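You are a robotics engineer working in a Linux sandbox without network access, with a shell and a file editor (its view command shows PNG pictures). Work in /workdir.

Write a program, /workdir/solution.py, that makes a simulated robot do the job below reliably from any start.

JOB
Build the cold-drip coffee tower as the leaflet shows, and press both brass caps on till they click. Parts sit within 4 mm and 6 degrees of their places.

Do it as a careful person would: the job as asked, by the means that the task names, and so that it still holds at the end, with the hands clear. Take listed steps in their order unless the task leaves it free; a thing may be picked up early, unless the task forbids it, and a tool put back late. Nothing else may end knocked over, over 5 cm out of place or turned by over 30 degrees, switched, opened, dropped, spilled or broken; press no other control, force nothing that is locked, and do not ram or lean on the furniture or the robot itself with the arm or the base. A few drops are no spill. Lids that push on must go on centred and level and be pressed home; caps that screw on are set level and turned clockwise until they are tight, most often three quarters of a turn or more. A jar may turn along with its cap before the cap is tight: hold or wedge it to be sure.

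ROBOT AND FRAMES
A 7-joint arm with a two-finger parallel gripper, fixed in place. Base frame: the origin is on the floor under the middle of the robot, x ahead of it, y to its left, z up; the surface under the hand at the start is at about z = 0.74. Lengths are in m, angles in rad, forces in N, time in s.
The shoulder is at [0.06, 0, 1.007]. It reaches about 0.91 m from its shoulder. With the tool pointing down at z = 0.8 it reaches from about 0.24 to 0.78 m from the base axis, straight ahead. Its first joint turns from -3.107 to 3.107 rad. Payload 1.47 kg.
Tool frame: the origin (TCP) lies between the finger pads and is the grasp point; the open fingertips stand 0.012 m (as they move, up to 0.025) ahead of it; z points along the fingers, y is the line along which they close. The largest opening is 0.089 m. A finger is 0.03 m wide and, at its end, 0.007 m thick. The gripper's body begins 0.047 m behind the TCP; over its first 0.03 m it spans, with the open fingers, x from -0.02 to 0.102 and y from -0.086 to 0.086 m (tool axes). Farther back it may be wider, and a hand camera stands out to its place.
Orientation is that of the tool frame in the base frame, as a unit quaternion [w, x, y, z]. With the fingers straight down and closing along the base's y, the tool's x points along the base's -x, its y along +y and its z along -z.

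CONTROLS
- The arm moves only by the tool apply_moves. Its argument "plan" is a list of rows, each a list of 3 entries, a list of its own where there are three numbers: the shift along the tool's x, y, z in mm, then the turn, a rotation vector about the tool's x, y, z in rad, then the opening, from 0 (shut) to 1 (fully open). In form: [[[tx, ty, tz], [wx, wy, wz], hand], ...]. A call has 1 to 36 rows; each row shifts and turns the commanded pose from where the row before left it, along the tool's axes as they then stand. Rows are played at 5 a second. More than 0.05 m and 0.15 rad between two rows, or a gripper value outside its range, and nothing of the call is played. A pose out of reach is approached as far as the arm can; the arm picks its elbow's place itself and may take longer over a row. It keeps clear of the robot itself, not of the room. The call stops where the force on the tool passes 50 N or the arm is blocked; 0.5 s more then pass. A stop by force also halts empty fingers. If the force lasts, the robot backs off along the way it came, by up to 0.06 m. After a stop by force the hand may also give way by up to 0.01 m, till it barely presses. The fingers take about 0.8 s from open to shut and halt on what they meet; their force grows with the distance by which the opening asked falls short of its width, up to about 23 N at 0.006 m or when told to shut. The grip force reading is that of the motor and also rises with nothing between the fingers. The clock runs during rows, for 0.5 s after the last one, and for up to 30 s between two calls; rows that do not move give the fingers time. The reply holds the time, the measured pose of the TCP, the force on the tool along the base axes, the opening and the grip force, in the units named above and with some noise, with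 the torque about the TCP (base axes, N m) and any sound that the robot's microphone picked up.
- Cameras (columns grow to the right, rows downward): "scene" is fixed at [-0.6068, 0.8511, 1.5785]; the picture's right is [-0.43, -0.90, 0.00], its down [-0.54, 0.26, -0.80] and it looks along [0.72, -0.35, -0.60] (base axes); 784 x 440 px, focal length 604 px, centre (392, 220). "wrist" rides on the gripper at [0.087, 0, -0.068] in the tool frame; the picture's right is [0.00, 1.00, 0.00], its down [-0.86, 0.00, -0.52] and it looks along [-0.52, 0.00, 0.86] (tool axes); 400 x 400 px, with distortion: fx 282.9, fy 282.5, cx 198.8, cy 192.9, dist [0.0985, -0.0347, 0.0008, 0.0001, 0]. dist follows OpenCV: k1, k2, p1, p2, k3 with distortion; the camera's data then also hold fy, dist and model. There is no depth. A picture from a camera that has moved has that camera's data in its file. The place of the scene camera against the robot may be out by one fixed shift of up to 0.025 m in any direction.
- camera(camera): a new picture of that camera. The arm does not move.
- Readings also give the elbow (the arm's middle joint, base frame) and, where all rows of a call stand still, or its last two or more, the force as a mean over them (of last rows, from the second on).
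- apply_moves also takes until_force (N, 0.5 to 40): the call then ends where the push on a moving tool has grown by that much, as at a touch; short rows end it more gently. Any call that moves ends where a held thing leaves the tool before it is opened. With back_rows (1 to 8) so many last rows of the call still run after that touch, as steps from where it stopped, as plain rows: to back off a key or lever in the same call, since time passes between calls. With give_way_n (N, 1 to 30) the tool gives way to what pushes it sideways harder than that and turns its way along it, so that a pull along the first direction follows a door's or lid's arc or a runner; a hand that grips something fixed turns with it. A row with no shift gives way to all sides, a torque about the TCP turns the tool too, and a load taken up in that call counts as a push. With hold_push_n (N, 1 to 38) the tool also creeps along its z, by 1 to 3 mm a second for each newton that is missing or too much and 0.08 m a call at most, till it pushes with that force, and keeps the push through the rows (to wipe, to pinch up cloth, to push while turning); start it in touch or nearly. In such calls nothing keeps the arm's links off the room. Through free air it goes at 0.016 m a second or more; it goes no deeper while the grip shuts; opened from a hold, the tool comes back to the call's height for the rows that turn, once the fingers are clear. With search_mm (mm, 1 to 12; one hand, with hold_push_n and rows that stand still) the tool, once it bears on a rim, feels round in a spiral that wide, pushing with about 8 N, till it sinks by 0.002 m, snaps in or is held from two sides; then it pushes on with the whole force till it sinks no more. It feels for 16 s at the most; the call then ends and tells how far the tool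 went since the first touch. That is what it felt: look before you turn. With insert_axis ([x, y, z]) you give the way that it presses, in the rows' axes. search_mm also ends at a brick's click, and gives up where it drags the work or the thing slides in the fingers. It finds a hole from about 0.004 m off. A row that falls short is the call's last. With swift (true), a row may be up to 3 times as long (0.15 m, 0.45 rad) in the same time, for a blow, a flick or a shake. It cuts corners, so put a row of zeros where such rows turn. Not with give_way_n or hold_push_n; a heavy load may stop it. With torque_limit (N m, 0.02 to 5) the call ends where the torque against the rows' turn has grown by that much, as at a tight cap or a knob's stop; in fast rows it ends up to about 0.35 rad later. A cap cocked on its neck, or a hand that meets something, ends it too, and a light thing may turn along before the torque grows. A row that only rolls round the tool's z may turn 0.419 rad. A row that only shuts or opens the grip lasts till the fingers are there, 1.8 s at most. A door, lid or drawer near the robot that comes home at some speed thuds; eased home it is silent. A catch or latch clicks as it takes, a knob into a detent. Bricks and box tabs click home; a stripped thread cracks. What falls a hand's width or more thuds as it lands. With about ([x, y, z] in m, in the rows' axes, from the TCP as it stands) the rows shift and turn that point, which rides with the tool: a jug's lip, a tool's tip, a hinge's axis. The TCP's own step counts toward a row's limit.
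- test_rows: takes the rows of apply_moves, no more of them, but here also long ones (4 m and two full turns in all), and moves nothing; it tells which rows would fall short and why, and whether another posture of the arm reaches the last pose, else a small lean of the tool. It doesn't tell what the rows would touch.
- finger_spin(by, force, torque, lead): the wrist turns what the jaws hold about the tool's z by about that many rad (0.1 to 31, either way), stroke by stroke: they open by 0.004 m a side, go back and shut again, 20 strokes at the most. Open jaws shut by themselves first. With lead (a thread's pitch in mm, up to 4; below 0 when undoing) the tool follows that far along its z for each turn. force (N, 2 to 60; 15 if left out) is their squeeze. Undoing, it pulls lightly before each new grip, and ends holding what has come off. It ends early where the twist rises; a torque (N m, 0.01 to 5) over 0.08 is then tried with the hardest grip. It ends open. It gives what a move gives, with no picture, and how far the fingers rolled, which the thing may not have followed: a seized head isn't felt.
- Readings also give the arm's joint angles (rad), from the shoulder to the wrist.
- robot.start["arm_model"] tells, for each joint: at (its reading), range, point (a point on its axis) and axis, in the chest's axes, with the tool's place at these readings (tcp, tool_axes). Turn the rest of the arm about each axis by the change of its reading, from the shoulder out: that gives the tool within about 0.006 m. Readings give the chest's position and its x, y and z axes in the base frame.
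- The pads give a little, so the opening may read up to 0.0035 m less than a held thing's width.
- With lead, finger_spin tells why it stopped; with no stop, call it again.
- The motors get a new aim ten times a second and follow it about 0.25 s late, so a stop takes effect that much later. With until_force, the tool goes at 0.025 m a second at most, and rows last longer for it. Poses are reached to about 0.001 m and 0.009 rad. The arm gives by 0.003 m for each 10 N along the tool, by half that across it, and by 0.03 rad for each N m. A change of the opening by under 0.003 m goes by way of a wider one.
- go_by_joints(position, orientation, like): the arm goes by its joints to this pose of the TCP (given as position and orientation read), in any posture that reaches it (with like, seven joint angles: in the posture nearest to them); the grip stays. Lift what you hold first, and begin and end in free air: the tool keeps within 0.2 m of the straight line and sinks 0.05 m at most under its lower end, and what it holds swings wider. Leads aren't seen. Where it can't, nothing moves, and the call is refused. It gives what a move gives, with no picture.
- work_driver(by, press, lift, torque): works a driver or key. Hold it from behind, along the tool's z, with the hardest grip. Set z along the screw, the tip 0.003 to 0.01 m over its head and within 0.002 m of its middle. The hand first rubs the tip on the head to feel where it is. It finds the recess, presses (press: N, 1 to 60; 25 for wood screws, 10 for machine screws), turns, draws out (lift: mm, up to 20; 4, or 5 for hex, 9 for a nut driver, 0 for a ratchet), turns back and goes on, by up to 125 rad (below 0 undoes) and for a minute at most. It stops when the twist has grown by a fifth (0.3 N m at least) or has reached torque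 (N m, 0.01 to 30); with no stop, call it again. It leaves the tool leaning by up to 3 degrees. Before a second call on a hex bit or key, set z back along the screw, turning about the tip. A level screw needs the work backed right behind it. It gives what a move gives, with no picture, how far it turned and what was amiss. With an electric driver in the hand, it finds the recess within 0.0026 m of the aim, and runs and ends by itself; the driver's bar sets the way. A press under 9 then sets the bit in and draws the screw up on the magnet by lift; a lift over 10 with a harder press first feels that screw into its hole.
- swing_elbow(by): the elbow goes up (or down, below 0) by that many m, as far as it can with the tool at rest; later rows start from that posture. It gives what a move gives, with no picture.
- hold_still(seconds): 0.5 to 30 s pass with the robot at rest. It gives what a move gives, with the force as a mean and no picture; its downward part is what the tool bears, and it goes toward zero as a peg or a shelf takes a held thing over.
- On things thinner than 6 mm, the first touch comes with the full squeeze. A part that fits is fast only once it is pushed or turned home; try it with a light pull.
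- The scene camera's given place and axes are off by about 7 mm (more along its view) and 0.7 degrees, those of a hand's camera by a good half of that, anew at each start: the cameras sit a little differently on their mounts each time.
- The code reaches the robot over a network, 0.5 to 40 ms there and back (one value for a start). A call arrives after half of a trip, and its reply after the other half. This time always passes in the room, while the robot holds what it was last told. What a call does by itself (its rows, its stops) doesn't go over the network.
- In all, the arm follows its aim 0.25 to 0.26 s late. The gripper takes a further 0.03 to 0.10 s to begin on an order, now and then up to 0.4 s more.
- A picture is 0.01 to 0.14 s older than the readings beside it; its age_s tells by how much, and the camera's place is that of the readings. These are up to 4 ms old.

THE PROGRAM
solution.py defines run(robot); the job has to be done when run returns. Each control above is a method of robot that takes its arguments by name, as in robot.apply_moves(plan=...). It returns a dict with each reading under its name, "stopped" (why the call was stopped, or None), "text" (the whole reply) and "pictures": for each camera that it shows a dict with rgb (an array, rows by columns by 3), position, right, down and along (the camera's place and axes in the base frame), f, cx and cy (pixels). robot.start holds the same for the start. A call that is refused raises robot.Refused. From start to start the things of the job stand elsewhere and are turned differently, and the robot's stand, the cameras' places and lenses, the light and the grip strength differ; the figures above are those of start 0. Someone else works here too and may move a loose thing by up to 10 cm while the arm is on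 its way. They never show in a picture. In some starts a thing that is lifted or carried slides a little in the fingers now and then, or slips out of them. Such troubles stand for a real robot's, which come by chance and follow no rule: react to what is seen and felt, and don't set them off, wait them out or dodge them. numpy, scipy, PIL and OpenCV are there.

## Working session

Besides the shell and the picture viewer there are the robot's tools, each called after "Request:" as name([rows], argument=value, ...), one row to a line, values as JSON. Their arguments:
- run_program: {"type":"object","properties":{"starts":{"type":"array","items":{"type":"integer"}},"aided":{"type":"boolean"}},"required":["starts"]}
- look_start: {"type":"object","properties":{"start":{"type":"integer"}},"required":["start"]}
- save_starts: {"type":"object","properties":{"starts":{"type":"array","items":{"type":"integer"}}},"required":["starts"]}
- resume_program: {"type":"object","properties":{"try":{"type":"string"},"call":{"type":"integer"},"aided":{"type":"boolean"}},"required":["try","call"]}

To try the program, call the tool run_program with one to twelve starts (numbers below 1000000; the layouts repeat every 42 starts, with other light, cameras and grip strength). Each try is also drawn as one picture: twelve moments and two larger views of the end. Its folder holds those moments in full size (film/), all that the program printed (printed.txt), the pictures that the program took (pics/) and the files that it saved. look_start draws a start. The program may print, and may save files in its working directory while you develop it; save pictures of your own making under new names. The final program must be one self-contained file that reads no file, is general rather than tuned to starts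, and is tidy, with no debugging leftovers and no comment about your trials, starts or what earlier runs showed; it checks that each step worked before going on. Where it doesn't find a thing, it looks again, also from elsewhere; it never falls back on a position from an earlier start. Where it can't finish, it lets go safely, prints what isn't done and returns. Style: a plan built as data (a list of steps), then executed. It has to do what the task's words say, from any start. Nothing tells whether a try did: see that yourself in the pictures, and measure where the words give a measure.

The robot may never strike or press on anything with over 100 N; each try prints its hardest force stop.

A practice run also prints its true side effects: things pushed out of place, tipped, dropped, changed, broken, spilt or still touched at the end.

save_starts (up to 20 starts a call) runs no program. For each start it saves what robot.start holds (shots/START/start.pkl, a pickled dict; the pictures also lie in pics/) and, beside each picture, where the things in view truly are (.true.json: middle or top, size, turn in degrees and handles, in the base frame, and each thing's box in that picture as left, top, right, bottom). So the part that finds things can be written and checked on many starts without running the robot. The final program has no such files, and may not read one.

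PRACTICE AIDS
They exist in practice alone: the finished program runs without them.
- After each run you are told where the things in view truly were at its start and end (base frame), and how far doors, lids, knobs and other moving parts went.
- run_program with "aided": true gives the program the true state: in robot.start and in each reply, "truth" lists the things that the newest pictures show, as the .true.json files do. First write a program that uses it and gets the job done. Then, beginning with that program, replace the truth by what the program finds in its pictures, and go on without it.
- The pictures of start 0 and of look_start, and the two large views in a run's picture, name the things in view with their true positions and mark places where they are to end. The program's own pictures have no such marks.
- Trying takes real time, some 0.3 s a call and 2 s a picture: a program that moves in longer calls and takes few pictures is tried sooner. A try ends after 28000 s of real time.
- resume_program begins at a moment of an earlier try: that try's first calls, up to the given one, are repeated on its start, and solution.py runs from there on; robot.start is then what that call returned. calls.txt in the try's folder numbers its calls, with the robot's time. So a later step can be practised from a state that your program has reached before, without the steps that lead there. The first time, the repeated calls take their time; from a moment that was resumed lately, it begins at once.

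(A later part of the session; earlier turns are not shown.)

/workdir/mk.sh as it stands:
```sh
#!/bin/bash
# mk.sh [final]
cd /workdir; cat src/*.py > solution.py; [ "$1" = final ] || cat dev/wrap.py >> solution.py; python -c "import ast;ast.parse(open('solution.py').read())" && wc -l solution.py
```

```bash
cd /workdir && cat src/e_bench.py; cat dev/wrap.py
```

```text
# ---------------------------------------------------------------- what is where

class Bench:
    """What is known of the things: the tower so far, the loose parts and the fixtures."""

    def __init__(self, base):
        self.base = base
        self.fitted = {}  # by the step that fitted them
        self.loose, self.fixtures = [], []
        self.mat_tint = None
        self.ground = None  # points of the table that lie within the kit

    @property
    def tower(self):
        return [self.base, *self.fitted.values()]

    @property
    def things(self):
        return self.tower + self.loose + self.fixtures

    def room(self, without=None):
        return Room([thing for thing in self.things if thing is not without])

    def missing(self):
        names = [thing.name for thing in self.things]
        return [name for name in PARTS if names.count(name) < SHAPES[name].count]

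    def drawn_place(self, step):
        """Where the leaflet has the step's part."""
        return self.base.pose @ Pose(np.array([step.side * PIN, 0, step.height * MM]), np.eye(3))

    def seat(self, step):
        """Where the step's part goes, given how the parts under it have come to sit."""
        place = self.drawn_place(step)
        offsets = {done.side: self.drawn_place(done).inward(thing.pose.outward(UP * thing.shape.height)) * [1, 1, 0]
                   for done, thing in self.fitted.items() if done.part == step.on and step.side in (0, done.side)}
        if not offsets:
            return place
        skew = (offsets[1][1] - offsets[-1][1]) / (2 * PIN) if len(offsets) == 2 else 0
        return place @ Pose(np.mean(list(offsets.values()), 0), turn(z=skew))

    def search(self, views, centre, radius):
        """Looks in the views for the parts that are missing."""
        centre = np.r_[centre[:2], TABLE]
        found = [thing for name in self.missing()
                 for thing in find_upright(views, name, centre, radius, self.mat_tint, self.things)]
        for thing in sorted(found, key=lambda thing: -thing.score):
            taken = any(overlap(thing, other) for other in [self.base, *self.loose])
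            if thing.score > FOUND and thing.name in self.missing() and not taken:
                self.loose.append(thing)

    def is_gone(self, views, thing):
        score, in_sight = outline_match(views, thing, self.things)
        return in_sight > 0.5 and score < GONE

    def forget_moved(self, views):
        """Forgets the loose parts that the views show to have gone, and tells which."""
        gone = [thing for thing in self.loose if self.is_gone(views, thing)]
        self.loose = [thing for thing in self.loose if thing not in gone]
        return gone

    def follow_tower(self, views):
        """Fits the tower to the views; tells whether it is where it was taken to be."""
        before = [thing.pose for thing in self.tower]
        fit(views, self.tower, (1, 1, 0, 0, 0, 0.5), self.things)
        score, in_sight = outline_match(views, self.base, self.things)
        if score < FOUND:
            for thing, pose in zip(self.tower, before):
                thing.pose = pose
        return score >= FOUND or in_sight < 0.2

    def refind_tower(self, views):
        """Finds the tower after a shift, and forgets its newest parts if they have come off."""
        old = self.base.pose
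        rotations = [turn(z=old.yaw + angle) for angle in np.radians(np.arange(-88, 91, 2))]
        base = find_fixture(views, "base", old.p, 0.14, rotations, self.loose)
        if base.score > FOUND:
            for thing in self.tower:
                thing.pose = base.pose @ old.inverse() @ thing.pose
        if self.follow_tower(views):
            while self.fitted and self.is_gone(views, self.tower[-1]):
                self.fitted.popitem()

    def room_at(self, step, without=None):
        """The room as it will be when the step's turn has come."""
        earlier = [done for done in PLAN[:PLAN.index(step)] if done.action == "fit"]
        used = {done.part for done in earlier} - {step.part}
        tower = [Thing(done.part, self.drawn_place(done)) for done in earlier]
        loose = [thing for thing in self.loose if thing.name not in used and thing is not without]
        return Room([self.base, *tower, *loose, *self.fixtures])

    def free_spots(self, part):
        """Upright poses for a part on the table, the roomiest first."""
        others = [thing for thing in self.things if thing is not part]
        from_tower = distance_to(self.base, self.ground)
        out = length(self.ground[:, :2] - SHOULDER[:2])
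        spots = []
        for spin in spins(np.pi if part.shape.is_round else np.pi / 12, np.pi):
            points = self.ground[:, None] + part.shape.hull @ spin.T
            gaps = np.min([distance_to(other, points).min(1) for other in others], 0)
            merit = np.minimum(gaps, 0.05) + 0.3 * np.minimum(from_tower, 0.12) - 2 * (out - 0.45) ** 2 / 3
            spots += [(merit[i], Pose(self.ground[i], spin)) for i in np.flatnonzero(gaps > 0.008)]
        return [pose for _, pose in sorted(spots, key=lambda spot: -spot[0])[:150]]

    def parking(self, part, in_part):
        """The cost and the tool's pose for setting a part down where it is easy to take when its turn comes."""
        step = next(step for step in PLAN if step.part == part.name)
        room, later = self.room(part), self.room_at(step, part)
        opening = (part.shape.hold.width + 8) * MM
        drop = max(0, 2 * MM - in_part.outward(hand_balls(opening)[:, :3])[:, 2].min())
        plain = grips(part.shape)[0]
        best = np.inf, None
        for rank, spot in enumerate(self.free_spots(part)):
            cost, tool = best_tool(room, part.shape, spot.raised(drop), in_part, opening, headroom(part.shape))
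            cost += 0.03 * rank + best_tool(later, part.shape, spot, plain.tool, plain.opening, 0.05)[0]
            best = min(best, (cost, tool), key=COST)
            if best[0] < 0.03 * rank + 0.6:
                break
        return best

    def mark_ground(self):
        border = ConvexHull([thing.pose.p[:2] + aside[:2] for thing in [self.base, *self.loose]
                             for aside in circle(0.02, 0, 6)]).equations
        points = disc(self.base.pose.p, 0.45, 0.015)
        self.ground = points[(np.c_[points[:, :2], np.ones(len(points))] @ border.T).max(1) < 0]

    def find_fixtures(self, views):
        self.fixtures = [find_leaflet(views, self.base.pose, bearing(self.base.pose.p))]
        for name, kept in (("rack", "shelf"), ("peg board", "post")):
            places = [np.r_[thing.pose.p[:2], TABLE] for thing in self.loose if kept in thing.name]
            if places:
                fixture = find_fixture(views, name, np.mean(places, 0), 0.1, spins(np.radians(4), np.pi), self.things)
                if fixture.score > 0.55:
                    self.fixtures.append(fixture)




# ================= dev wrapper =================
import pickle as _pk, sys as _sys, time as _time, traceback as _tb
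np.set_printoptions(suppress=True,linewidth=200,precision=1)
_NAME={'tower base':'base','coffee beaker':'beaker','brass dripper':'dripper'}
class _D: seen={}; truth=None; shots=[]; last=None; log=None; b=None; step=None; t=0
def _say(*a): print(f'{_D.t:6.1f}',*a,file=_D.log,flush=True)
def _who(n=2):
    f=_sys._getframe(n); out=[]
    while f and len(out)<3:
        if isinstance(f.f_locals.get('self'),Builder) and not f.f_code.co_name.startswith(('_','<')): out.append(f.f_code.co_name)
        f=f.f_back
    return '<'.join(out)
def _true(t):
    c=[x for x in _D.truth or [] if _NAME.get(x['name'],x['name'])==t.name]
    if not c: return ''
    x=min(c,key=lambda x:length(t.middle-x['centre'])); return f"dT={(t.middle-x['centre'])*1000} tiltT={x['tilt']}"
def _desc(t): return f"{t.name} s={t.score:.2f} at {t.middle*1000} tilt {np.degrees(t.pose.tilt):.1f} {_true(t)}"
class _Proxy:
    def __init__(s,r): s.r=r; s.start=r.start; s.Refused=r.Refused; _D.truth=r.start.get('truth'); _D.last=r.start; s.n=0
    def __getattr__(s,name):
        def call(**kw):
            s.n+=1
            try: r=getattr(s.r,name)(**kw)
            except s.Refused as e: _say('REFUSED',name,e); raise
            _D.truth=r.get('truth',_D.truth)
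            for x in r.get('truth',[]):
                old=_D.seen.setdefault(x['name'],[]); nm=_NAME.get(x['name'],x['name']); c=np.array(x['centre'])
                if all(length(o-c)>.004 for o in old):
                    if nm in SHAPES and len(old)>=SHAPES[nm].count and not (_D.b.held and _D.b.held.name==nm): _say(f'#{s.n} TRUTH MOVED',nm,'to',c*1000,'tilt',x['tilt'])
                    old.append(c)
            if name=='camera':
                b=_D.b; st=[(t.name,t.pose.p,t.pose.R,t is b.held) for t in b.bench.things] if b and b.bench else []
                _D.shots.append(dict(n=s.n,who=_who(),step=tuple(_D.step or ()),pictures=r['pictures'],truth=_D.truth,things=st,last={k:v for k,v in _D.last.items() if k not in('pictures','truth')},mount=(b.arm.mount.pose.p,b.arm.mount.pose.R,b.arm.mount.zoom)))
                _say(f'#{s.n} look',_who())
            elif 'position' in r:
                _D.last=r; _D.t=r['time']; _D.n=s.n
            return r
        return call
def _patch(cls,name,after):
    old=getattr(cls,name)
    def _new(self,*a,**k):
        out=old(self,*a,**k); after(self,out,*a,**k); return out
    setattr(cls,name,_new)
def _after_follow(arm,out,tools,**k):
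    L=_D.last; g=tools[-1]; extra=[l for l in L['text'].split('\n') if l.split(':')[0] not in L and l.strip() and not l.startswith(('joints allow','stopped'))]
    _say(f"#{_D.n} {_who(3)} n={len(tools)} p={arm.pose.p*1000} err={(arm.pose.p-g.p)*1000} {np.degrees(length(rotvec(g.R.T@arm.pose.R))):.1f}d F={arm.force} w={arm.opening*1000:.1f}/{arm.jaws*1000:.0f}",k or '',(arm.stopped or '').replace('the force on the tool changed by as much as was asked','TOUCH').split('; the commanded')[0],' '.join(extra)[:200],'HEARD '+str(L['heard']) if L.get('heard') else '')
_patch(Arm,'follow',_after_follow)
def _after_survey(b,out):
    m=b.arm.mount; _say('mount',(m.pose.p-Mount().pose.p)*1000,rotvec(m.pose.R@Mount().pose.R.T)*1000,f'{m.zoom:.4f}','missing',b.bench.missing(),'cpu',_time.process_time())
    for t in b.bench.things: _say('   ',_desc(t))
_patch(Builder,'survey',_after_survey)
_fit=fit
def fit(views,group,*a,**k):
    before=group[0].pose; mid=group[0].middle; out=_fit(views,group,*a,**k); f=_sys._getframe(1)
    if isinstance(f.f_locals.get('self'),(Builder,Bench)) and f.f_code.co_name!='follow_held':
        t=group[0]; sc=outline_match(views,t,_D.b.bench.things)
        _say('    fit',f.f_code.co_name,t.name,'moved',(t.middle-mid)*1000,np.degrees(rotvec(t.pose.R@before.R.T)),f's={sc[0]:.2f}/{sc[1]:.2f} tilt {np.degrees(t.pose.tilt):.1f}',_true(t))
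    return out
_fh=Builder.follow_held
def _follow_held(b,view):
    was=view.tool@b.in_part.inverse(); _fh(b,view); t=b.held
    _say('    HELD',t.name,'moved',(t.pose.p-was.p)@view.tool.R*1000,np.degrees(rotvec(t.pose.R@was.R.T))@view.tool.R,'s=%.2f/%.2f'%outline_match([view],t,b.bench.things),f'tilt {np.degrees(t.pose.tilt):.1f}',_true(t))
Builder.follow_held=_follow_held
_patch(Builder,'lower',lambda b,o,tool,tr:_say('    LOWER',b.held.name,o,(b.arm.pose.p-tool.p)*1000))
_patch(Builder,'check_seat',lambda b,o,step,part:_say('    SEATED',_desc(part),'off',(part.pose.p-b.bench.drawn_place(step).p)*1000))
_pick=Builder.pick
def _pick2(b,take):
    _say('    TAKE',take.part.name,f'cost {take.cost:.1f}/{take.grip.cost:.1f}',take.grip.tool.p*1000,np.degrees(tipping(-take.grip.tool.R[:,2])[:2]),f'w {take.grip.opening*1000:.0f} spare {spare_reach(take.tool)*1000:.0f} yaw {to_polar(take.tool)[3]:.1f}'); return _pick(b,take)
Builder.pick=_pick2
def _step(name):
    old=getattr(Builder,name)
    def _new(self,step,*a,**k):
        _D.step=step; _say('==',*step[:3]); return old(self,step,*a,**k)
    setattr(Builder,name,_new)
_step('fit'); _step('press')
_patch(Builder,'__init__',lambda b,o,r:setattr(_D,'b',b))
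_patch(Trouble,'__init__',lambda e,o,*a:_say('TROUBLE',*a))
_run=run
def run(robot):
    _D.log=open('log.txt','w')
    try: _run(_Proxy(robot))
    except Exception: _say(_tb.format_exc()); print(_tb.format_exc()[-600:])
    finally:
        _pk.dump(_D.shots,open('shots.pkl','wb')); print('t',_D.t,'pics',len(_D.shots),'cpu',round(_time.process_time()))
```

```bash
cd /workdir && cat src/f_build.py
```

```text
# ---------------------------------------------------------------- the work

# Looks at the kit: the spot seen (left of the base, beyond it), the hand's yaw and its lean.
SURVEY = ((0.2, 0.04, 0.4, 0.5), (0.25, -0.15, 1.3, 0.35), (0.2, -0.07, 2.6, 0.1), (0, -0.15, 0, 0.15),
          (-0.16, 0.05, 0, 0.5), (-0.3, 0.02, -0.7, 0.45), (-0.26, -0.17, -1.6, 0.35), (-0.17, 0.02, -2.7, 0.1))
PATCHES = ((0, 0), (0, -0.2), (0.22, -0.15), (0.25, 0.08), (0, 0.16), (-0.25, 0.08), (-0.22, -0.15),
           (-0.42, -0.1), (0.42, -0.1))
NUDGES = np.vstack([np.zeros((2, 3)), circle(1.5 * MM, 0, 5)])  # off the aim, for a part that does not go in
AWKWARD = 3.5  # a grip's cost from which it pays to move the part first
TRIES = 8


class Builder:
    def __init__(self, robot):
        self.robot, self.arm = robot, Arm(robot)
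        self.bench = None
        self.held = self.in_part = None  # the part in the hand, and the tool's pose in its frame
        self.clicked = set()  # the sides on which a cap was heard to click

    @property
    def undone(self):
        fitted = self.bench.fitted if self.bench else {}
        return [step for step in PLAN if step._replace(action="fit") not in fitted
                or step.action == "press" and step.side not in self.clicked]

    # ---- getting about

    def travel(self, goal):
        arm = self.arm
        load = self.in_part.inward(self.held.shape.hull) if self.held else ()
        opening = arm.opening if self.held else max(arm.jaws, arm.opening)
        tools = self.bench.room(self.held).route(arm.polar, drawn_in(to_polar(goal)), opening, load)
        if not arm.follow(tools + tools[-1:]):
            raise Trouble(f"the arm was stopped on its way: {arm.stopped}")

    def look_from_above(self, spot, axes, height):
        sight = axes @ [-0.4, 0, 0.92]
        place = spot - axes @ self.arm.mount.pose.p
        polar = to_polar(Pose(place + sight * (height - place[2]) / sight[2], axes))
        polar[1] = max(polar[1], 0.3)
        if self.bench:
            self.travel(from_polar(polar))
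        else:
            tools = sweep(self.arm.polar, drawn_in(polar))
            self.arm.follow(tools + tools[-1:] * 2)
        return self.arm.look()

    def look_round(self):
        base = self.bench.base.pose.p
        axes = turn(z=bearing(base))
        height = max(1.08, self.bench.tower[-1].middle[2] + 0.12)
        looks = SURVEY if self.arm.polar[3] > -0.3 else SURVEY[::-1]
        return [self.look_from_above(base + axes @ [out, left, 0], axes @ hand(yaw, lean), height)
                for left, out, yaw, lean in looks]

    def look_about(self, spot):
        spot = np.r_[spot[:2], TABLE]
        yaws = (-1.2, 0, 1.2) if self.arm.polar[3] < 0 else (1.2, 0, -1.2)
        by_tower = length(spot[:2] - self.bench.base.pose.p[:2]) < 0.3
        height = max([0.98] + [thing.middle[2] + 0.12 for thing in self.bench.tower if by_tower])
        return [self.look_from_above(spot, hand(bearing(spot) + yaw, 0.3), height) for yaw in yaws]

    # ---- finding things

    def find_base(self):
        scene = self.robot.start["pictures"]["scene"]
        eye, along = np.array(scene["position"]), np.array(scene["along"])
        ahead = bearing(eye + along * (0.8 - eye[2]) / along[2])
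        for aside, out in itertools.product((0, 0.5, -0.5, 1, -1, 1.5, -1.5), (0.58, 0.42)):
            spot = from_polar([ahead + aside, out, TABLE, 0, 0, 0]).p
            view = self.look_from_above(spot, hand(ahead + aside, 0.5), 1.17)
            base = find_upright([view], "base", spot, 0.32, None)[0]
            if base.score > FOUND:
                return base, view
        raise Trouble("the tower's base is nowhere in sight")

    def survey(self):
        base, overview = self.find_base()
        bench = self.bench = Bench(base)
        views = [overview, *self.look_round()]
        calibrate(views, [base], (16, 12, 8, 6, 4, 3, 2, 2))
        around = np.vstack([circle(radius, 0, 40) for radius in (0.115, 0.13, 0.145)])
        bench.mat_tint = log_tint(views, base.pose.outward(around))
        bench.search(views, base.pose.p, 0.45)
        bench.find_fixtures(views)
        for yaw in (-1.6, 0, 1.6):
            tool = Pose(base.pose.p + UP * 0.12, hand(bearing(base.pose.p) + yaw))
            if bench.room().costs([tool], OPEN, 0)[0] < 2:
                self.travel(tool)
                views.append(self.arm.look())
        calibrate(views, [base, *bench.loose], (6, 4, 3, 2, 1.5, 1.5), zoom_slack=0.01)
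        if bench.missing():
            self.look_everywhere()
        bench.mark_ground()

    def look_everywhere(self, wanted=PARTS):
        """Goes over the kit and its surroundings, patch by patch, till none of the wanted parts is missing."""
        bench = self.bench
        axes = turn(z=bearing(bench.base.pose.p))
        for left, out in PATCHES:
            if set(wanted) & set(bench.missing()):
                spot = bench.base.pose.p + axes @ [out, left, 0]
                views = self.look_about(spot)
                bench.forget_moved(views)
                bench.search(views, spot, 0.2)

    def take_stock(self, spot):
        """Brings what is known up to date around a spot where something went amiss."""
        bench = self.bench
        views = self.look_about(spot)
        if length(spot[:2] - bench.base.pose.p[:2]) < 0.15:
            bench.refind_tower(views)
        bench.forget_moved(views)
        bench.search(views, spot, 0.25)
        if bench.missing():
            views = self.look_round()
            bench.forget_moved(views)
            bench.search(views, bench.base.pose.p, 0.5)

    # ---- handling parts

    def pick(self, take):
        """Looks at the part from close by, grips it and lifts it off its place."""
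        arm, bench, part = self.arm, self.bench, take.part
        in_part = part.pose.inverse() @ take.tool
        arm.jaws = OPEN
        self.travel(take.tool.raised(headroom(part.shape)))
        views = [arm.look()]
        for thing in bench.forget_moved(views):
            raise Trouble(f"the {thing.name} is not where it was")
        self.sight(views, part)
        arm.set_jaws(take.grip.opening)
        if not arm.line((part.pose @ in_part).raised(0.004), step=0.005, rest=1, until_force=4):
            raise Trouble(f"the fingers met something beside the {part.name}")
        self.sight([*views, arm.look()], part)
        tool = part.pose @ in_part
        if not arm.ease(tool, until_force=4) and arm.pose.p[2] > tool.p[2] + 2.5 * MM:
            raise Trouble(f"the fingers met something beside the {part.name}")
        arm.set_jaws(0)
        self.held, self.in_part = part, part.pose.inverse() @ arm.pose
        self.in_part = self.in_part.shifted(in_part.R[:, 1] * (in_part.R[:, 1] @ (in_part.p - self.in_part.p)))
        if abs(arm.opening - part.shape.hold.width * MM + MM) > 4 * MM:
            self.held = None
            arm.set_jaws(take.grip.opening)
            raise Trouble(f"the fingers missed the {part.name}")
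        if not arm.line(arm.aim.raised(0.035), step=0.01):
            raise Trouble(f"the {part.name} did not come up: {arm.stopped}")

    def sight(self, views, part):
        """Pins down a loose part's pose; the last view must show it."""
        pose, shape = part.pose, part.shape
        level = TABLE + shape.rest * MM
        if shape.is_round and pose.tilt < 0.12 and abs(pose.p[2] - level) < 3 * MM:
            foot = np.r_[part.middle[:2], np.clip(pose.p[2], level - MM, level)]
            part.pose = Pose(foot, turn(*-tipping(pose.R[:, 2])) @ pose.R)
        fit(views, [part], (3, 3, 0.03, 0.3, 0.3, 2), self.bench.things)
        if rate(views[-1:], part, None, self.bench.things).score < (FOUND if len(views) == 1 else GONE):
            self.bench.loose.remove(part)
            raise Trouble(f"the {part.name} is not where it was")

    def is_holding(self):
        return self.held and self.arm.opening > 0.5 * self.held.shape.hold.width * MM

    def follow_held(self, view):
        """Sees how the part has slid in the fingers."""
        part, things = self.held, self.bench.things
        across = view.tool.R[:, 1]
        ahead = unit(np.cross(across, UP))
        axes = np.c_[ahead, across, np.cross(ahead, across)]
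        expected = Thing(part.name, view.tool @ self.in_part.inverse())
        pads = view.tool.outward(UP * (tip_depth(view.opening) - PAD * MM / 2))
        options = []
        for down, tip in itertools.product(np.arange(-3, 16, 3) * MM, (0, -0.12, 0.12, -0.24, 0.24)):
            part.pose = nudged(expected.pose, np.array([0, 0, -down, 0, tip, 0]), pads, axes)
            fit([view], [part], (0.03, 0.05, 3, 0.3, 2, 0.5), things, (3, 2, 1.5), axes, pads)
            options.append((outline_match([view], part, things)[0] - 0.2 * abs(tip) - 4 * abs(down), part.pose))
        score, part.pose = max(options, key=lambda option: option[0])
        if score < GONE:
            raise Trouble(f"the {part.name} is not to be made out in the fingers")
        self.in_part = part.pose.inverse() @ view.tool

    def seating(self, step):
        """The tool's pose with the held part on its seat."""
        cost, tool = seating_tool(self.bench.room(self.held), step, self.bench.seat(step), self.in_part)
        if cost == np.inf:
            raise Trouble(f"the {step.part} can't be seated as it is held")
        return tool

    def seat_held(self, step):
        """Lines the held part up over its seat and lowers it till it bears there."""
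        arm, bench = self.arm, self.bench
        lift = (step.travel + 20) * MM
        for nudge in NUDGES:
            tool = self.seating(step)
            in_seat = bench.seat(step).inverse() @ tool @ self.in_part.inverse()
            self.travel(tool.raised(lift))
            view = arm.look()
            self.follow_held(view)
            if not bench.follow_tower([view]) or bench.is_gone([view], bench.tower[-1]):
                raise Trouble("the tower is not as it was")
            tool = (bench.seat(step) @ in_seat @ self.in_part).shifted(nudge)
            arm.sounds.clear()
            if self.lower(tool, step.travel * MM):
                return
            arm.line(arm.aim.raised(max(0.0, tool.p[2] + lift - arm.aim.p[2])), step=0.005, until_force=10)
        raise Trouble(f"the {step.part} will not go onto its seat")

    def lower(self, tool, travel):
        """Tells whether the held part came to bear with the tool at this pose."""
        arm = self.arm
        heights = travel + 5 * MM, travel + 2 * MM, -10 * MM
        free = arm.line(tool.raised(travel + 8 * MM), step=0.005, until_force=5)
        free = free and all(arm.ease(tool.raised(height)) for height in heights)
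        if self.is_holding() and 2 * MM < arm.pose.p[2] - tool.p[2] < travel - 2 * MM:
            arm.line(Pose(np.r_[arm.pose.p[:2], tool.p[2] - 10 * MM], arm.aim.R), step=0.002, until_force=8)
        if not self.is_holding():
            raise Trouble(f"the {self.held.name} slipped out of the fingers")
        return not free and arm.pose.p[2] - tool.p[2] < 2.7 * MM

    def let_go(self):
        """Opens as far as there is room, and rises clear of the part."""
        arm, part = self.arm, self.held
        room = self.bench.room(part)
        part.pose = arm.pose @ self.in_part.inverse()
        openings = part.shape.hold.width * MM + np.array([12, 8, 5, 3.5]) * MM
        arm.set_jaws(next((wide for wide in openings if room.leeway([arm.pose], wide)[0] > 0.4), openings[-1]))
        self.held = None
        arm.line(from_polar(drawn_in(to_polar(arm.aim.raised(headroom(part.shape))))), step=0.01)
        arm.set_jaws(OPEN)

    def set_down(self):
        """Stands the held part on a free spot of the table."""
        cost, tool = self.bench.parking(self.held, self.in_part)
        if cost == np.inf:
            raise Trouble(f"there is no room to set the {self.held.name} down")
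        self.travel(tool.raised(0.03))
        self.arm.line(tool.raised(-0.012), step=0.003, until_force=4)
        part = self.held
        self.let_go()
        part.pose = Pose(np.r_[part.pose.p[:2], TABLE], turn(*-tipping(part.pose.R[:, 2])) @ part.pose.R)
        turns = [turn(z=angle) for angle in np.radians(np.arange(-10, 11, 2))]
        part.pose = find_nearby([self.arm.look()], part, disc(0, 0.02, 0.002), turns, self.bench.things).pose

    def recover(self):
        """After a trouble: empties the hand and looks at how things stand."""
        arm, spot = self.arm, self.arm.pose.p
        if self.held and not self.is_holding():
            self.bench.loose.remove(self.held)
            self.held = None
        arm.line(from_polar(drawn_in(to_polar(arm.aim.raised(0.04)))), step=0.01)
        if self.held:
            self.set_down()
        arm.jaws = OPEN
        self.take_stock(spot)

    # ---- the steps

    def fetch_early(self, step):
        """Brings parts forward that the growing tower would get in the way of."""
        bench = self.bench
        for later in self.undone:
            for part in [thing for thing in bench.loose if thing.name == later.part != step.part]:
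                then = best_take(bench.room_at(later, part), part).cost
                take = best_take(bench.room(part), part) if then > AWKWARD else Take(np.inf)
                if take.cost + AWKWARD < then and take.cost + bench.parking(part, take.grip.tool)[0] + 1 < then:
                    self.pick(take)
                    self.set_down()

    def fit(self, step):
        bench = self.bench
        if step.part not in [thing.name for thing in bench.loose]:
            self.look_everywhere([step.part])
        self.fetch_early(step)
        parts = [thing for thing in bench.loose if thing.name == step.part]
        if not parts:
            raise Trouble(f"no {step.part} is in sight")
        take = min((best_take(bench.room(part), part, step, bench.seat(step)) for part in parts), key=COST)
        if take.cost == np.inf:
            take = min((best_take(bench.room(part), part) for part in parts), key=COST)
        if take.cost == np.inf:
            raise Trouble(f"the {step.part} can't be reached")
        self.pick(take)
        self.seat_held(step)
        self.let_go()
        self.check_seat(step, take.part)
        if step.part == "brass cap":
            self.note_click(step)

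    def check_seat(self, step, part):
        """Counts the part as fitted once it is seen on its seat."""
        arm, bench = self.arm, self.bench
        seat, views = bench.seat(step), []
        for yaw in (0, -np.copysign(1.2, arm.polar[3])):
            if yaw:
                self.travel(Pose(arm.aim.p + UP * 0.02, turn(z=yaw) @ arm.aim.R))
            views.append(arm.look())
            part.pose = seat
            fit(views, [part], (2, 2, 0, 0, 0, 1), bench.things)
            rate(views, part, None, bench.things)
            shifts = np.vstack([disc(UP * height * MM, 0.012, 0.002) for height in np.arange(0, step.travel + 6, 2)])
            tilts = [np.eye(3), *(turn(*axis) for angle in (0.1, 0.2, 0.35) for axis in circle(angle, 0, 8))]
            rival = find_nearby(views, part, shifts, tilts, bench.things)
            if part.score > max(0.8 * FOUND, 0.75 * rival.score) and length(part.pose.p - seat.p) < 3.5 * MM:
                bench.loose.remove(part)
                bench.fitted[step] = part
                return
        part.pose = rival.pose
        raise Trouble(f"the {part.name} is not on its seat")

    def note_click(self, step):
        if any(word in sound for sound in self.arm.sounds for word in ("snap", "click")):
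            self.clicked.add(step.side)

    def press(self, step):
        """Presses a cap with the shut fingertips, a little harder each time, till it clicks."""
        arm, bench = self.arm, self.bench
        cap = bench.fitted[step._replace(action="fit")]
        options = []
        for lean in (0, 0.15, 0.3):
            axes = hand(0, lean)
            in_cap = Pose(UP * cap.shape.height - axes @ [-0.012 * (lean > 0), 0, tip_depth(0)], axes)
            cost, tool = best_tool(bench.room(cap), cap.shape, cap.pose, in_cap, 0, 0.02)
            options.append((cost + 5 * lean, tool))
        _, tool = min(options, key=COST)
        arm.jaws = 0
        self.travel(tool.raised(0.02))
        arm.sounds.clear()
        for force in (8, 14, 22):
            if step.side not in self.clicked:
                arm.ease(tool.raised(-0.02), until_force=force)
                self.note_click(step)
        arm.line(tool.raised(0.03))
        if step.side not in self.clicked:
            raise Trouble("the cap did not click")

    def build(self):
        """Works through the plan; a step that fails is tried again after a fresh look."""
        failures = Counter()
        while self.undone:
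            step = self.undone[0]
            try:
                if failures[step]:
                    self.recover()
                    step = self.undone[0]
                getattr(self, step.action)(step)
            except (Trouble, self.robot.Refused) as trouble:
                print(f"{step.action} {step.part}: {trouble}")
                failures[step] += 1
                if failures[step] == TRIES:
                    return

    def stand_clear(self):
        if self.is_holding():
            self.set_down()
        self.held, self.arm.jaws = None, OPEN
        if self.bench:
            self.travel(from_polar([bearing(self.bench.base.pose.p), 0.33, 1.15, 0, 0, 0]))


def run(robot):
    builder = Builder(robot)
    for stages in ((builder.survey, builder.build), (builder.stand_clear,)):
        try:
            for stage in stages:
                stage()
        except (Trouble, robot.Refused) as trouble:
            print(trouble)
    for step in builder.undone:
        print(f"not done: {step.action} {step.part}")
```

```bash
cd /workdir && ./mk.sh && ls runs | tail -20
```

```text
1553 solution.py
002_start1
005_start0
006_start38
007_start38
008_start30
008_start40
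008_start7
009_start1
009_start2
010_start1
011_start11
011_start12
011_start13
011_start22
011_start3
011_start6
```

Request:
run_program(starts=[6,13,11,4], aided=true)

```text
start 6: the program ran to its end; ended at 479 s after 297 calls; force stops 0; side effects: none; picture: runs/012_start6/film.png
truly, at the start (base frame, m): tower base middle [0.401, 0.35, 0.764], turned 138.0 degrees; coffee beaker middle [0.266, 0.283, 0.781], turned 78.0 degrees; dark post middle [0.534, 0.172, 0.809], turned -38.0 degrees; pale post middle [0.595, 0.251, 0.8], turned -38.0 degrees; dark post middle [0.564, 0.212, 0.809], turned -38.0 degrees; pale post middle [0.625, 0.291, 0.8], turned -38.0 degrees; dark shelf middle [0.274, 0.572, 0.759], turned 126.0 degrees; pale shelf middle [0.482, 0.469, 0.747], turned -18.0 degrees; grounds cup middle [0.151, 0.379, 0.769], turned 49.0 degrees; mesh filter middle [0.228, 0.41, 0.756], turned 50.0 degrees; drip ring middle [0.324, 0.213, 0.75], turned -37.0 degrees; brass dripper middle [0.412, 0.195, 0.76], turned 150.0 degrees; water flask middle [0.583, 0.375, 0.779], turned -57.0 degrees; flask lid middle [0.083, 0.455, 0.755], turned -141.0 degrees; brass cap middle [0.502, 0.255, 0.75], turned -91.0 degrees; brass cap middle [0.443, 0.141, 0.75], turned -162.0 degrees
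truly, at the end (base frame, m): tower base middle [0.401, 0.35, 0.764], turned 138.0 degrees; coffee beaker middle [0.4, 0.35, 0.798], turned 76.0 degrees; pale post middle [0.352, 0.395, 0.916], turned -42.0 degrees; dark post middle [0.352, 0.395, 0.826], turned -9.0 degrees; dark shelf middle [0.401, 0.35, 0.859], turned 138.0 degrees; pale shelf middle [0.4, 0.35, 0.951], turned -42.0 degrees; grounds cup middle [0.402, 0.35, 0.874], turned 17.0 degrees; drip ring middle [0.402, 0.35, 0.903], turned -30.0 degrees; brass dripper middle [0.4, 0.351, 0.955], turned 168.0 degrees; water flask middle [0.4, 0.351, 0.998], turned 88.0 degrees; flask lid middle [0.401, 0.351, 1.042], turned 177.0 degrees; brass cap middle [0.449, 0.306, 0.966], turned -33.0 degrees; brass cap middle [0.352, 0.395, 0.966], turned -124.0 degrees
t 479.0 pics 73 cpu 46

start 13: the program ran to its end; ended at 495 s after 295 calls; force stops 0; side effects: none; picture: runs/012_start13/film.png
truly, at the start (base frame, m): tower base middle [0.328, 0.44, 0.764], turned -141.0 degrees; coffee beaker middle [0.121, 0.418, 0.781], turned 0.0 degrees; dark post middle [0.509, 0.216, 0.809], turned -46.0 degrees; pale post middle [0.582, 0.286, 0.8], turned -46.0 degrees; dark post middle [0.545, 0.251, 0.809], turned -46.0 degrees; pale post middle [0.618, 0.32, 0.8], turned -46.0 degrees; dark shelf middle [0.198, 0.572, 0.759], turned -70.0 degrees; pale shelf middle [0.27, 0.657, 0.757], turned 132.0 degrees; grounds cup middle [0.166, 0.333, 0.769], turned -136.0 degrees; mesh filter middle [0.259, 0.294, 0.756], turned 159.0 degrees; drip ring middle [0.331, 0.205, 0.75], turned 112.0 degrees; brass dripper middle [0.414, 0.371, 0.76], turned -52.0 degrees; water flask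 middle [0.42, 0.27, 0.779], turned -145.0 degrees; flask lid middle [0.045, 0.516, 0.755], turned 69.0 degrees; brass cap middle [0.395, 0.123, 0.75], turned -142.0 degrees; brass cap middle [0.464, 0.175, 0.75], turned -85.0 degrees
truly, at the end (base frame, m): tower base middle [0.328, 0.44, 0.764], turned -141.0 degrees; coffee beaker middle [0.329, 0.44, 0.798], turned -21.0 degrees; dark post middle [0.276, 0.399, 0.826], turned -17.0 degrees; pale post middle [0.38, 0.481, 0.916], turned -48.0 degrees; dark post middle [0.38, 0.481, 0.826], turned -8.0 degrees; pale post middle [0.277, 0.399, 0.916], turned -17.0 degrees; dark shelf middle [0.329, 0.44, 0.859], turned -141.0 degrees; pale shelf middle [0.328, 0.44, 0.951], turned -141.0 degrees; grounds cup middle [0.328, 0.441, 0.874], turned -157.0 degrees; drip ring middle [0.329, 0.441, 0.903], turned 131.0 degrees; brass dripper middle [0.328, 0.44, 0.955], turned 69.0 degrees; water flask middle [0.329, 0.44, 0.998], turned 134.0 degrees; flask lid middle [0.329, 0.44, 1.042], turned 37.0 degrees; brass cap middle [0.38, 0.481, 0.966], turned -104.0 degrees; brass cap middle [0.277, 0.399, 0.966], turned 173.0 degrees
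t 494.9 pics 72 cpu 57

start 11: the program ran to its end; ended at 1212 s after 762 calls; force stops 0; side effects: none; picture: runs/012_start11/film.png
truly, at the start (base frame, m): tower base middle [0.324, 0.479, 0.764], turned -50.0 degrees; coffee beaker middle [0.077, 0.48, 0.781], turned -102.0 degrees; dark post middle [0.439, 0.275, 0.809], turned -41.0 degrees; pale post middle [0.505, 0.35, 0.8], turned -41.0 degrees; dark post middle [0.472, 0.312, 0.809], turned -41.0 degrees; pale post middle [0.539, 0.387, 0.8], turned -41.0 degrees; dark shelf middle [0.135, 0.602, 0.759], turned 99.0 degrees; pale shelf middle [0.206, 0.685, 0.759], turned -48.0 degrees; grounds cup middle [0.201, 0.414, 0.769], turned -63.0 degrees; mesh filter middle [0.215, 0.315, 0.756], turned 148.0 degrees; drip ring middle [0.363, 0.189, 0.75], turned 109.0 degrees; brass dripper middle [0.499, 0.229, 0.759], turned -78.0 degrees; water flask middle [0.656, 0.386, 0.777], turned 75.0 degrees; flask lid middle [-0.001, 0.553, 0.755], turned -47.0 degrees; brass cap middle [0.262, 0.359, 0.75], turned 37.0 degrees; brass cap middle [0.46, 0.393, 0.75], turned -27.0 degrees
truly, at the end (base frame, m): tower base middle [0.324, 0.479, 0.764], turned -50.0 degrees; coffee beaker middle [0.324, 0.48, 0.799], turned -131.0 degrees; dark post middle [0.366, 0.429, 0.826], turned -31.0 degrees; pale post middle [0.505, 0.35, 0.8], turned -41.0 degrees; dark post middle [0.281, 0.53, 0.826], turned -11.0 degrees; pale post middle [0.539, 0.387, 0.8], turned -41.0 degrees; dark shelf middle [0.323, 0.479, 0.86], turned 130.0 degrees; pale shelf middle [0.206, 0.685, 0.759], turned -48.0 degrees; grounds cup middle [0.323, 0.48, 0.875], turned -102.0 degrees; mesh filter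 middle [0.322, 0.481, 0.886], turned 149.0 degrees; drip ring middle [0.363, 0.189, 0.75], turned 109.0 degrees; brass dripper middle [0.499, 0.229, 0.759], turned -78.0 degrees; water flask middle [0.656, 0.386, 0.777], turned 75.0 degrees; flask lid middle [-0.001, 0.553, 0.755], turned -47.0 degrees; brass cap middle [0.262, 0.359, 0.75], turned 37.0 degrees; brass cap middle [0.46, 0.393, 0.75], turned -27.0 degrees
fit mesh filter: the mesh filter is not on its seat
fit grounds cup: the fingers met something beside the mesh filter
fit grounds cup: the fingers met something beside the mesh filter
fit grounds cup: row 1 steps farther than a row can; nothing moved
fit grounds cup: row 1 steps farther than a row can; nothing moved
fit grounds cup: row 1 steps farther than a row can; nothing moved
fit grounds cup: row 1 steps farther than a row can; nothing moved
fit grounds cup: row 1 steps farther than a row can; nothing moved
fit grounds cup: row 1 steps farther than a row can; nothing moved
not done: fit grounds cup
not done: fit mesh filter
not done: fit drip ring
not done: fit pale post
not done: fit pale post
not done: fit pale shelf
not done: fit brass cap
not done: press brass cap
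not done: fit brass cap
not done: press brass cap
not done: fit dripper
not done: fit water flask
not done: fit flask lid
t 1211.8 pics 338 cpu 76

start 4: the program ran to its end; ended at 265 s after 118 calls; force stops 0; side effects: none; picture: runs/012_start4/film.png
truly, at the start (base frame, m): tower base middle [0.283, 0.596, 0.764], turned -151.0 degrees; coffee beaker middle [0.039, 0.56, 0.781], turned 116.0 degrees; dark post middle [0.408, 0.367, 0.809], turned -42.0 degrees; pale post middle [0.475, 0.441, 0.8], turned -42.0 degrees; dark post middle [0.441, 0.404, 0.809], turned -42.0 degrees; pale post middle [0.509, 0.478, 0.8], turned -42.0 degrees; dark shelf middle [0.131, 0.743, 0.759], turned -50.0 degrees; pale shelf middle [0.202, 0.801, 0.759], turned -50.0 degrees; grounds cup middle [0.105, 0.505, 0.769], turned -56.0 degrees; mesh filter middle [0.208, 0.448, 0.756], turned 169.0 degrees; drip ring middle [0.264, 0.367, 0.75], turned -155.0 degrees; brass dripper middle [0.382, 0.479, 0.76], turned -90.0 degrees; water flask middle [0.437, 0.535, 0.779], turned -37.0 degrees; flask lid middle [0.087, 0.652, 0.755], turned -75.0 degrees; brass cap middle [0.289, 0.28, 0.75], turned -107.0 degrees; brass cap middle [0.322, 0.437, 0.75], turned -166.0 degrees
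truly, at the end (base frame, m): tower base middle [0.283, 0.596, 0.764], turned -151.0 degrees; coffee beaker middle [0.039, 0.56, 0.781], turned 116.0 degrees; dark post middle [0.408, 0.367, 0.809], turned -42.0 degrees; pale post middle [0.475, 0.441, 0.8], turned -42.0 degrees; dark post middle [0.441, 0.404, 0.809], turned -42.0 degrees; pale post middle [0.509, 0.478, 0.8], turned -42.0 degrees; dark shelf middle [0.131, 0.743, 0.759], turned -50.0 degrees; pale shelf middle [0.202, 0.802, 0.759], turned -50.0 degrees; grounds cup middle [0.105, 0.505, 0.769], turned -56.0 degrees; mesh filter middle [0.208, 0.448, 0.756], turned 169.0 degrees; drip ring middle [0.264, 0.367, 0.75], turned -155.0 degrees; brass dripper middle [0.382, 0.479, 0.76], turned -90.0 degrees; water flask middle [0.437, 0.535, 0.779], turned -37.0 degrees; flask lid middle [0.087, 0.652, 0.755], turned -75.0 degrees; brass cap middle [0.289, 0.28, 0.75], turned -107.0 degrees; brass cap middle [0.322, 0.437, 0.75], turned -166.0 degrees
fit beaker: the fingers met something beside the pale shelf
fit beaker: the fingers met something beside the pale shelf
fit beaker: the fingers met something beside the pale shelf
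fit beaker: the fingers met something beside the pale shelf
fit beaker: the fingers met something beside the pale shelf
fit beaker: the fingers met something beside the pale shelf
fit beaker: the fingers met something beside the pale shelf
fit beaker: the fingers met something beside the pale shelf
not done: fit beaker
not done: fit dark post
not done: fit dark post
not done: fit dark shelf
not done: fit grounds cup
not done: fit mesh filter
not done: fit drip ring
not done: fit pale post
not done: fit pale post
not done: fit pale shelf
not done: fit brass cap
not done: press brass cap
not done: fit brass cap
not done: press brass cap
not done: fit dripper
not done: fit water flask
not done: fit flask lid
t 265.4 pics 47 cpu 54
```

```bash
cd /workdir && grep -n "" runs/012_start4/log.txt | sed -n 1,90p | cut -c1-230
```

```text
1:   5.5 #1 look_from_above<find_base<survey n=25 p=[ 318.9  415.  1170.4] err=[ 1.3 -0.6  0.4] 0.2d F=[-0.1  0.3  0. ] w=88.6/89    
2:   5.5 #2 look look_from_above<find_base<survey
3:   8.5 #3 travel<look_from_above<look_round n=11 p=[ 103.9  626.  1079.1] err=[-1.2  2.6 -0.9] 0.1d F=[-0.3  0.5 -0.1] w=88.6/89    
4:   8.5 #4 look look_from_above<look_round<survey
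5:  11.7 #5 travel<look_from_above<look_round n=13 p=[  15.8  525.  1079.1] err=[ 0.1 -0.2 -0.9] 0.2d F=[-0.4 -0.1  0.2] w=88.6/89    
6:  11.7 #6 look look_from_above<look_round<survey
7:  15.3 #7 travel<look_from_above<look_round n=15 p=[  23.8  568.7 1080.3] err=[ 0.8 -0.6  0.3] 0.4d F=[ 0.3  0.1 -0.1] w=88.6/89    
8:  15.3 #8 look look_from_above<look_round<survey
9:  20.9 #9 travel<look_from_above<look_round n=25 p=[ 236.7  491.8 1080.4] err=[ 0.3 -0.4  0.4] 0.2d F=[ 0.8 -0.1  0.2] w=88.6/89    
10:  20.9 #10 look look_from_above<look_round<survey
11:  23.1 #11 travel<look_from_above<look_round n=7 p=[ 413.4  516.5 1081.8] err=[-1.5  0.4  1.8] 0.1d F=[0.3 0.2 0.3] w=88.6/89    
12:  23.1 #12 look look_from_above<look_round<survey
13:  25.7 #13 travel<look_from_above<look_round n=10 p=[ 508.3  485.  1079. ] err=[ 0.5 -0.3 -1. ] 0.2d F=[ 0.  -0.   0.2] w=88.6/89    
14:  25.7 #14 look look_from_above<look_round<survey
15:  28.7 #15 travel<look_from_above<look_round n=12 p=[ 432.4  365.4 1079.8] err=[-0.3  0.7 -0.2] 0.2d F=[ 0.1 -0.2 -0.3] w=88.6/89    
16:  28.7 #16 look look_from_above<look_round<survey
17:  32.1 #17 travel<look_from_above<look_round n=14 p=[ 430.6  487.4 1081.1] err=[ 0.4 -0.5  1.1] 0.1d F=[0.4 0.  0.1] w=88.6/89    
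18:  32.1 #18 look look_from_above<look_round<survey
19:  55.7 #19 travel<survey n=14 p=[282.1 596.8 862.6] err=[-1.1  1.1  1.2] 0.3d F=[-0.3 -0.2 -0. ] w=88.6/89    
20:  55.7 #20 look survey
21:  59.7 #21 travel<survey n=17 p=[282.8 596.4 862.1] err=[-0.4  0.7  0.7] 0.1d F=[0.1 0.3 0. ] w=88.6/89    
22:  59.7 #22 look survey
23:  63.8 #23 travel<survey n=17 p=[283.3 595.8 862. ] err=[0.1 0.1 0.6] 0.3d F=[0.1 0.1 0.1] w=88.6/89    
24:  63.8 #24 look survey
25:  63.8 mount [-1.2  5.7  3.6] [-7.6 -2.7  2.8] 0.9997 missing [] cpu 23.514930862
26:  63.8     base s=0.92 at [283.2 595.8 764.4] tilt 0.0 dT=[ 0.2 -0.2  0.4] tiltT=0
27:  63.8     drip ring s=0.90 at [263.7 366.6 749.6] tilt 0.7 dT=[-0.3 -0.4 -0.4] tiltT=0
28:  63.8     pale shelf s=0.87 at [201.4 800.9 760.2] tilt 0.4 dT=[-0.6 -0.1  1.2] tiltT=0
29:  63.8     dark shelf s=0.84 at [130.8 742.8 759.4] tilt 0.1 dT=[-0.2 -0.2  0.4] tiltT=0
30:  63.8     brass cap s=0.83 at [322.5 436.9 750.8] tilt 0.5 dT=[ 0.5 -0.1  0.8] tiltT=0
31:  63.8     pale post s=0.79 at [474.9 440.6 800.3] tilt 0.3 dT=[-0.1 -0.4  0.3] tiltT=0
32:  63.8     dripper s=0.79 at [382.4 479.2 760. ] tilt 0.4 dT=[0.4 0.2 0. ] tiltT=0
33:  63.8     dark post s=0.78 at [441.2 403.6 809.7] tilt 0.0 dT=[ 0.2 -0.4  0.7] tiltT=0
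34:  63.8     brass cap s=0.77 at [289.3 279.7 751.1] tilt 1.5 dT=[ 0.3 -0.3  1.1] tiltT=0
35:  63.8     flask lid s=0.75 at [ 86.6 652.  755.7] tilt 0.9 dT=[-0.4 -0.   0.7] tiltT=0
36:  63.8     dark post s=0.71 at [407.7 366.6 810.1] tilt 0.2 dT=[-0.3 -0.4  1.1] tiltT=0
37:  63.8     water flask s=0.70 at [437.1 534.9 779. ] tilt 0.3 dT=[ 0.1 -0.1 -0. ] tiltT=0
38:  63.8     pale post s=0.68 at [508.4 477.6 800.5] tilt 0.2 dT=[-0.6 -0.4  0.5] tiltT=0
39:  63.8     mesh filter s=0.62 at [207.5 448.3 757.5] tilt 0.3 dT=[-0.5  0.3  1.5] tiltT=0
40:  63.8     beaker s=0.53 at [ 38.5 560.  779. ] tilt 0.8 dT=[-0.5  0.  -2. ] tiltT=0
41:  63.8     grounds cup s=0.51 at [105.  504.7 769. ] tilt 0.2 dT=[-0.  -0.3  0. ] tiltT=0
42:  63.8     leaflet s=0.64 at [454.4 649.7 741.4] tilt 0.0 
43:  63.8 == fit beaker 0
44:  63.8     TAKE pale shelf cost 6.7/5.0 [-46.4   0.7  18.7] [ -4.2 -28.7] w 68 spare 18 yaw 0.9
45:  73.2 #25 travel<pick<fetch_early n=13 p=[229.4 764.3 828.9] err=[-1.2 -0.5  1.4] 0.3d F=[-0.2  0.1 -0.4] w=88.6/89    
46:  73.2 #26 look pick<fetch_early<fit
47:  73.2     fit sight pale shelf moved [ 0.8  0.2 -0. ] [-0.2 -0.1 -0.3] s=0.97/1.00 tilt 0.2 dT=[0.1 0.1 1.2] tiltT=0
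48:  74.6 #27 pick<fetch_early<fit n=2 p=[229.5 764.3 828.8] err=[-0.7 -0.4  0.9] 0.4d F=[-0.   0.2  0.1] w=68.0/68    
49:  77.6 #28 pick<fetch_early<fit n=12 p=[230.2 764.5 780.5] err=[-0.9 -0.3  3.8] 0.5d F=[-0.8 -0.7  1.9] w=68.0/68 {'until_force': 4} stopped in row 12: TOUCH  
50:  77.6 TROUBLE the fingers met something beside the pale shelf
51:  79.2 #29 recover<build n=5 p=[230.4 764.8 820.4] err=[-0.7 -0.  -0.1] 0.4d F=[-0.2  0.   0. ] w=68.0/68    
52:  81.8 #30 travel<look_from_above<look_about n=10 p=[233.1 686.4 978.6] err=[-1.2 -0.5 -1.4] 0.4d F=[-0.5 -0.8  0.4] w=89.1/89    
53:  81.8 #31 look look_from_above<look_about<take_stock
54:  85.2 #32 travel<look_from_above<look_about n=14 p=[220.1 740.  980.6] err=[1.2 0.1 0.6] 0.2d F=[-0.2  0.1 -0.1] w=89.1/89    
55:  85.2 #33 look look_from_above<look_about<take_stock
56:  88.6 #34 travel<look_from_above<look_about n=14 p=[189.  695.  980.8] err=[-0.9 -0.3  0.8] 0.5d F=[ 0.1 -0.3  0.2] w=89.1/89    
57:  88.6 #35 look look_from_above<look_about<take_stock
58:  88.6 == fit beaker 0
59:  88.6     TAKE pale shelf cost 6.7/4.4 [-48.2   0.   19.8] [  0.  -34.4] w 68 spare 14 yaw 0.9
60:  98.2 #36 travel<pick<fetch_early n=27 p=[230.6 762.2 828.8] err=[-2.3 -1.7 -0. ] 0.4d F=[ 0.1 -0.  -0.4] w=89.1/89    
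61:  98.2 #37 look pick<fetch_early<fit
62:  98.2     fit sight pale shelf moved [-0.2 -0.1 -0. ] [-0. -0.  0.] s=0.96/1.00 tilt 0.2 dT=[-0.  -0.   1.2] tiltT=0
63:  99.6 #38 pick<fetch_early<fit n=2 p=[230.5 762.2 828.6] err=[-1.7 -1.2 -0.2] 0.1d F=[ 0.1 -0.1 -0.3] w=68.1/68    
64: 102.6 #39 pick<fetch_early<fit n=12 p=[233.  764.5 777.8] err=[ 0.3  0.7 -0. ] 0.3d F=[-0.6  0.4  0.2] w=68.1/68 {'until_force': 4}   
65: 102.6 #40 look pick<fetch_early<fit
66: 102.6     fit sight pale shelf moved [ 0.   0.1 -0. ] [ 0.2 -0.2  0. ] s=0.96/1.84 tilt 0.4 dT=[0.  0.  1.1] tiltT=0
67: 104.0 #41 pick<fetch_early<fit n=3 p=[234.1 764.6 777.7] err=[1.5 1.3 3.9] 0.4d F=[-0.6 -0.1  0.7] w=68.1/68 {'until_force': 4} stopped in row 3: TOUCH  
68: 104.0 TROUBLE the fingers met something beside the pale shelf
69: 105.6 #42 recover<build n=5 p=[233.2 764.2 817.1] err=[ 0.4  0.2 -0.8] 0.3d F=[-0.7  0.  -0.5] w=68.1/68    
70: 108.1 #43 travel<look_from_above<look_about n=10 p=[239.4 684.4 980.9] err=[2.6 1.3 0.9] 0.2d F=[ 0.4 -0.7  0.5] w=88.8/89    
71: 108.1 #44 look look_from_above<look_about<take_stock
72: 111.5 #45 travel<look_from_above<look_about n=14 p=[223.6 740.9 979.7] err=[ 0.9  0.9 -0.3] 0.2d F=[ 0.1 -0.   0.1] w=88.8/89    
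73: 111.5 #46 look look_from_above<look_about<take_stock
74: 115.0 #47 travel<look_from_above<look_about n=14 p=[193.6 695.4 979.9] err=[ 0.1 -0.2 -0.1] 0.2d F=[-0.1 -0.1  0.2] w=88.8/89    
75: 115.0 #48 look look_from_above<look_about<take_stock
76: 115.0 == fit beaker 0
77: 115.0     TAKE pale shelf cost 6.6/4.4 [-48.2   0.   19.8] [  0.  -34.4] w 68 spare 15 yaw 0.9
78: 124.8 #49 travel<pick<fetch_early n=27 p=[231.8 765.6 828.6] err=[-0.9  1.8 -0.2] 0.2d F=[-0.1  0.4 -0.4] w=88.8/89    
79: 124.8 #50 look pick<fetch_early<fit
80: 124.8     fit sight pale shelf moved [ 0.4 -0.1 -0. ] [-0.1 -0.1 -0.1] s=0.95/1.00 tilt 0.3 dT=[ 0.4 -0.   1.1] tiltT=0
81: 126.0 #51 pick<fetch_early<fit n=2 p=[231.9 765.5 828.5] err=[-0.6  1.1 -0.2] 0.1d F=[-0.  0.  0.] w=67.7/68    
82: 129.1 #52 pick<fetch_early<fit n=12 p=[233.9 763.4 777.7] err=[ 0.9 -0.3 -0.2] 0.3d F=[ 0.8 -1.   1.5] w=67.7/68 {'until_force': 4}   
83: 129.1 #53 look pick<fetch_early<fit
84: 129.1     fit sight pale shelf moved [-0.1  0.1 -0. ] [ 0.3 -0.  -0.1] s=0.83/1.84 tilt 0.7 dT=[0.4 0.  1.1] tiltT=0
85: 130.6 #54 pick<fetch_early<fit n=3 p=[233.7 763.2 777.4] err=[ 1.4 -0.6  3.6] 0.5d F=[ 1.2 -0.3  0.3] w=67.7/68 {'until_force': 4} stopped in row 3: TOUCH  
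86: 130.6 TROUBLE the fingers met something beside the pale shelf
87: 132.1 #55 recover<build n=5 p=[233.7 763.5 816.8] err=[ 0.5 -0.1 -0.7] 0.3d F=[ 0.6 -0.2 -0.4] w=67.7/68    
88: 134.7 #56 travel<look_from_above<look_about n=10 p=[239.6 684.5 980.4] err=[ 2.2 -1.1  0.4] 0.2d F=[-0.1 -0.5  0. ] w=88.8/89    
89: 134.7 #57 look look_from_above<look_about<take_stock
90: 138.1 #58 travel<look_from_above<look_about n=14 p=[221.7 739.8 980.4] err=[-0.6  1.2  0.4] 0.3d F=[-0.2 -0.1 -0.5] w=88.8/89    
```

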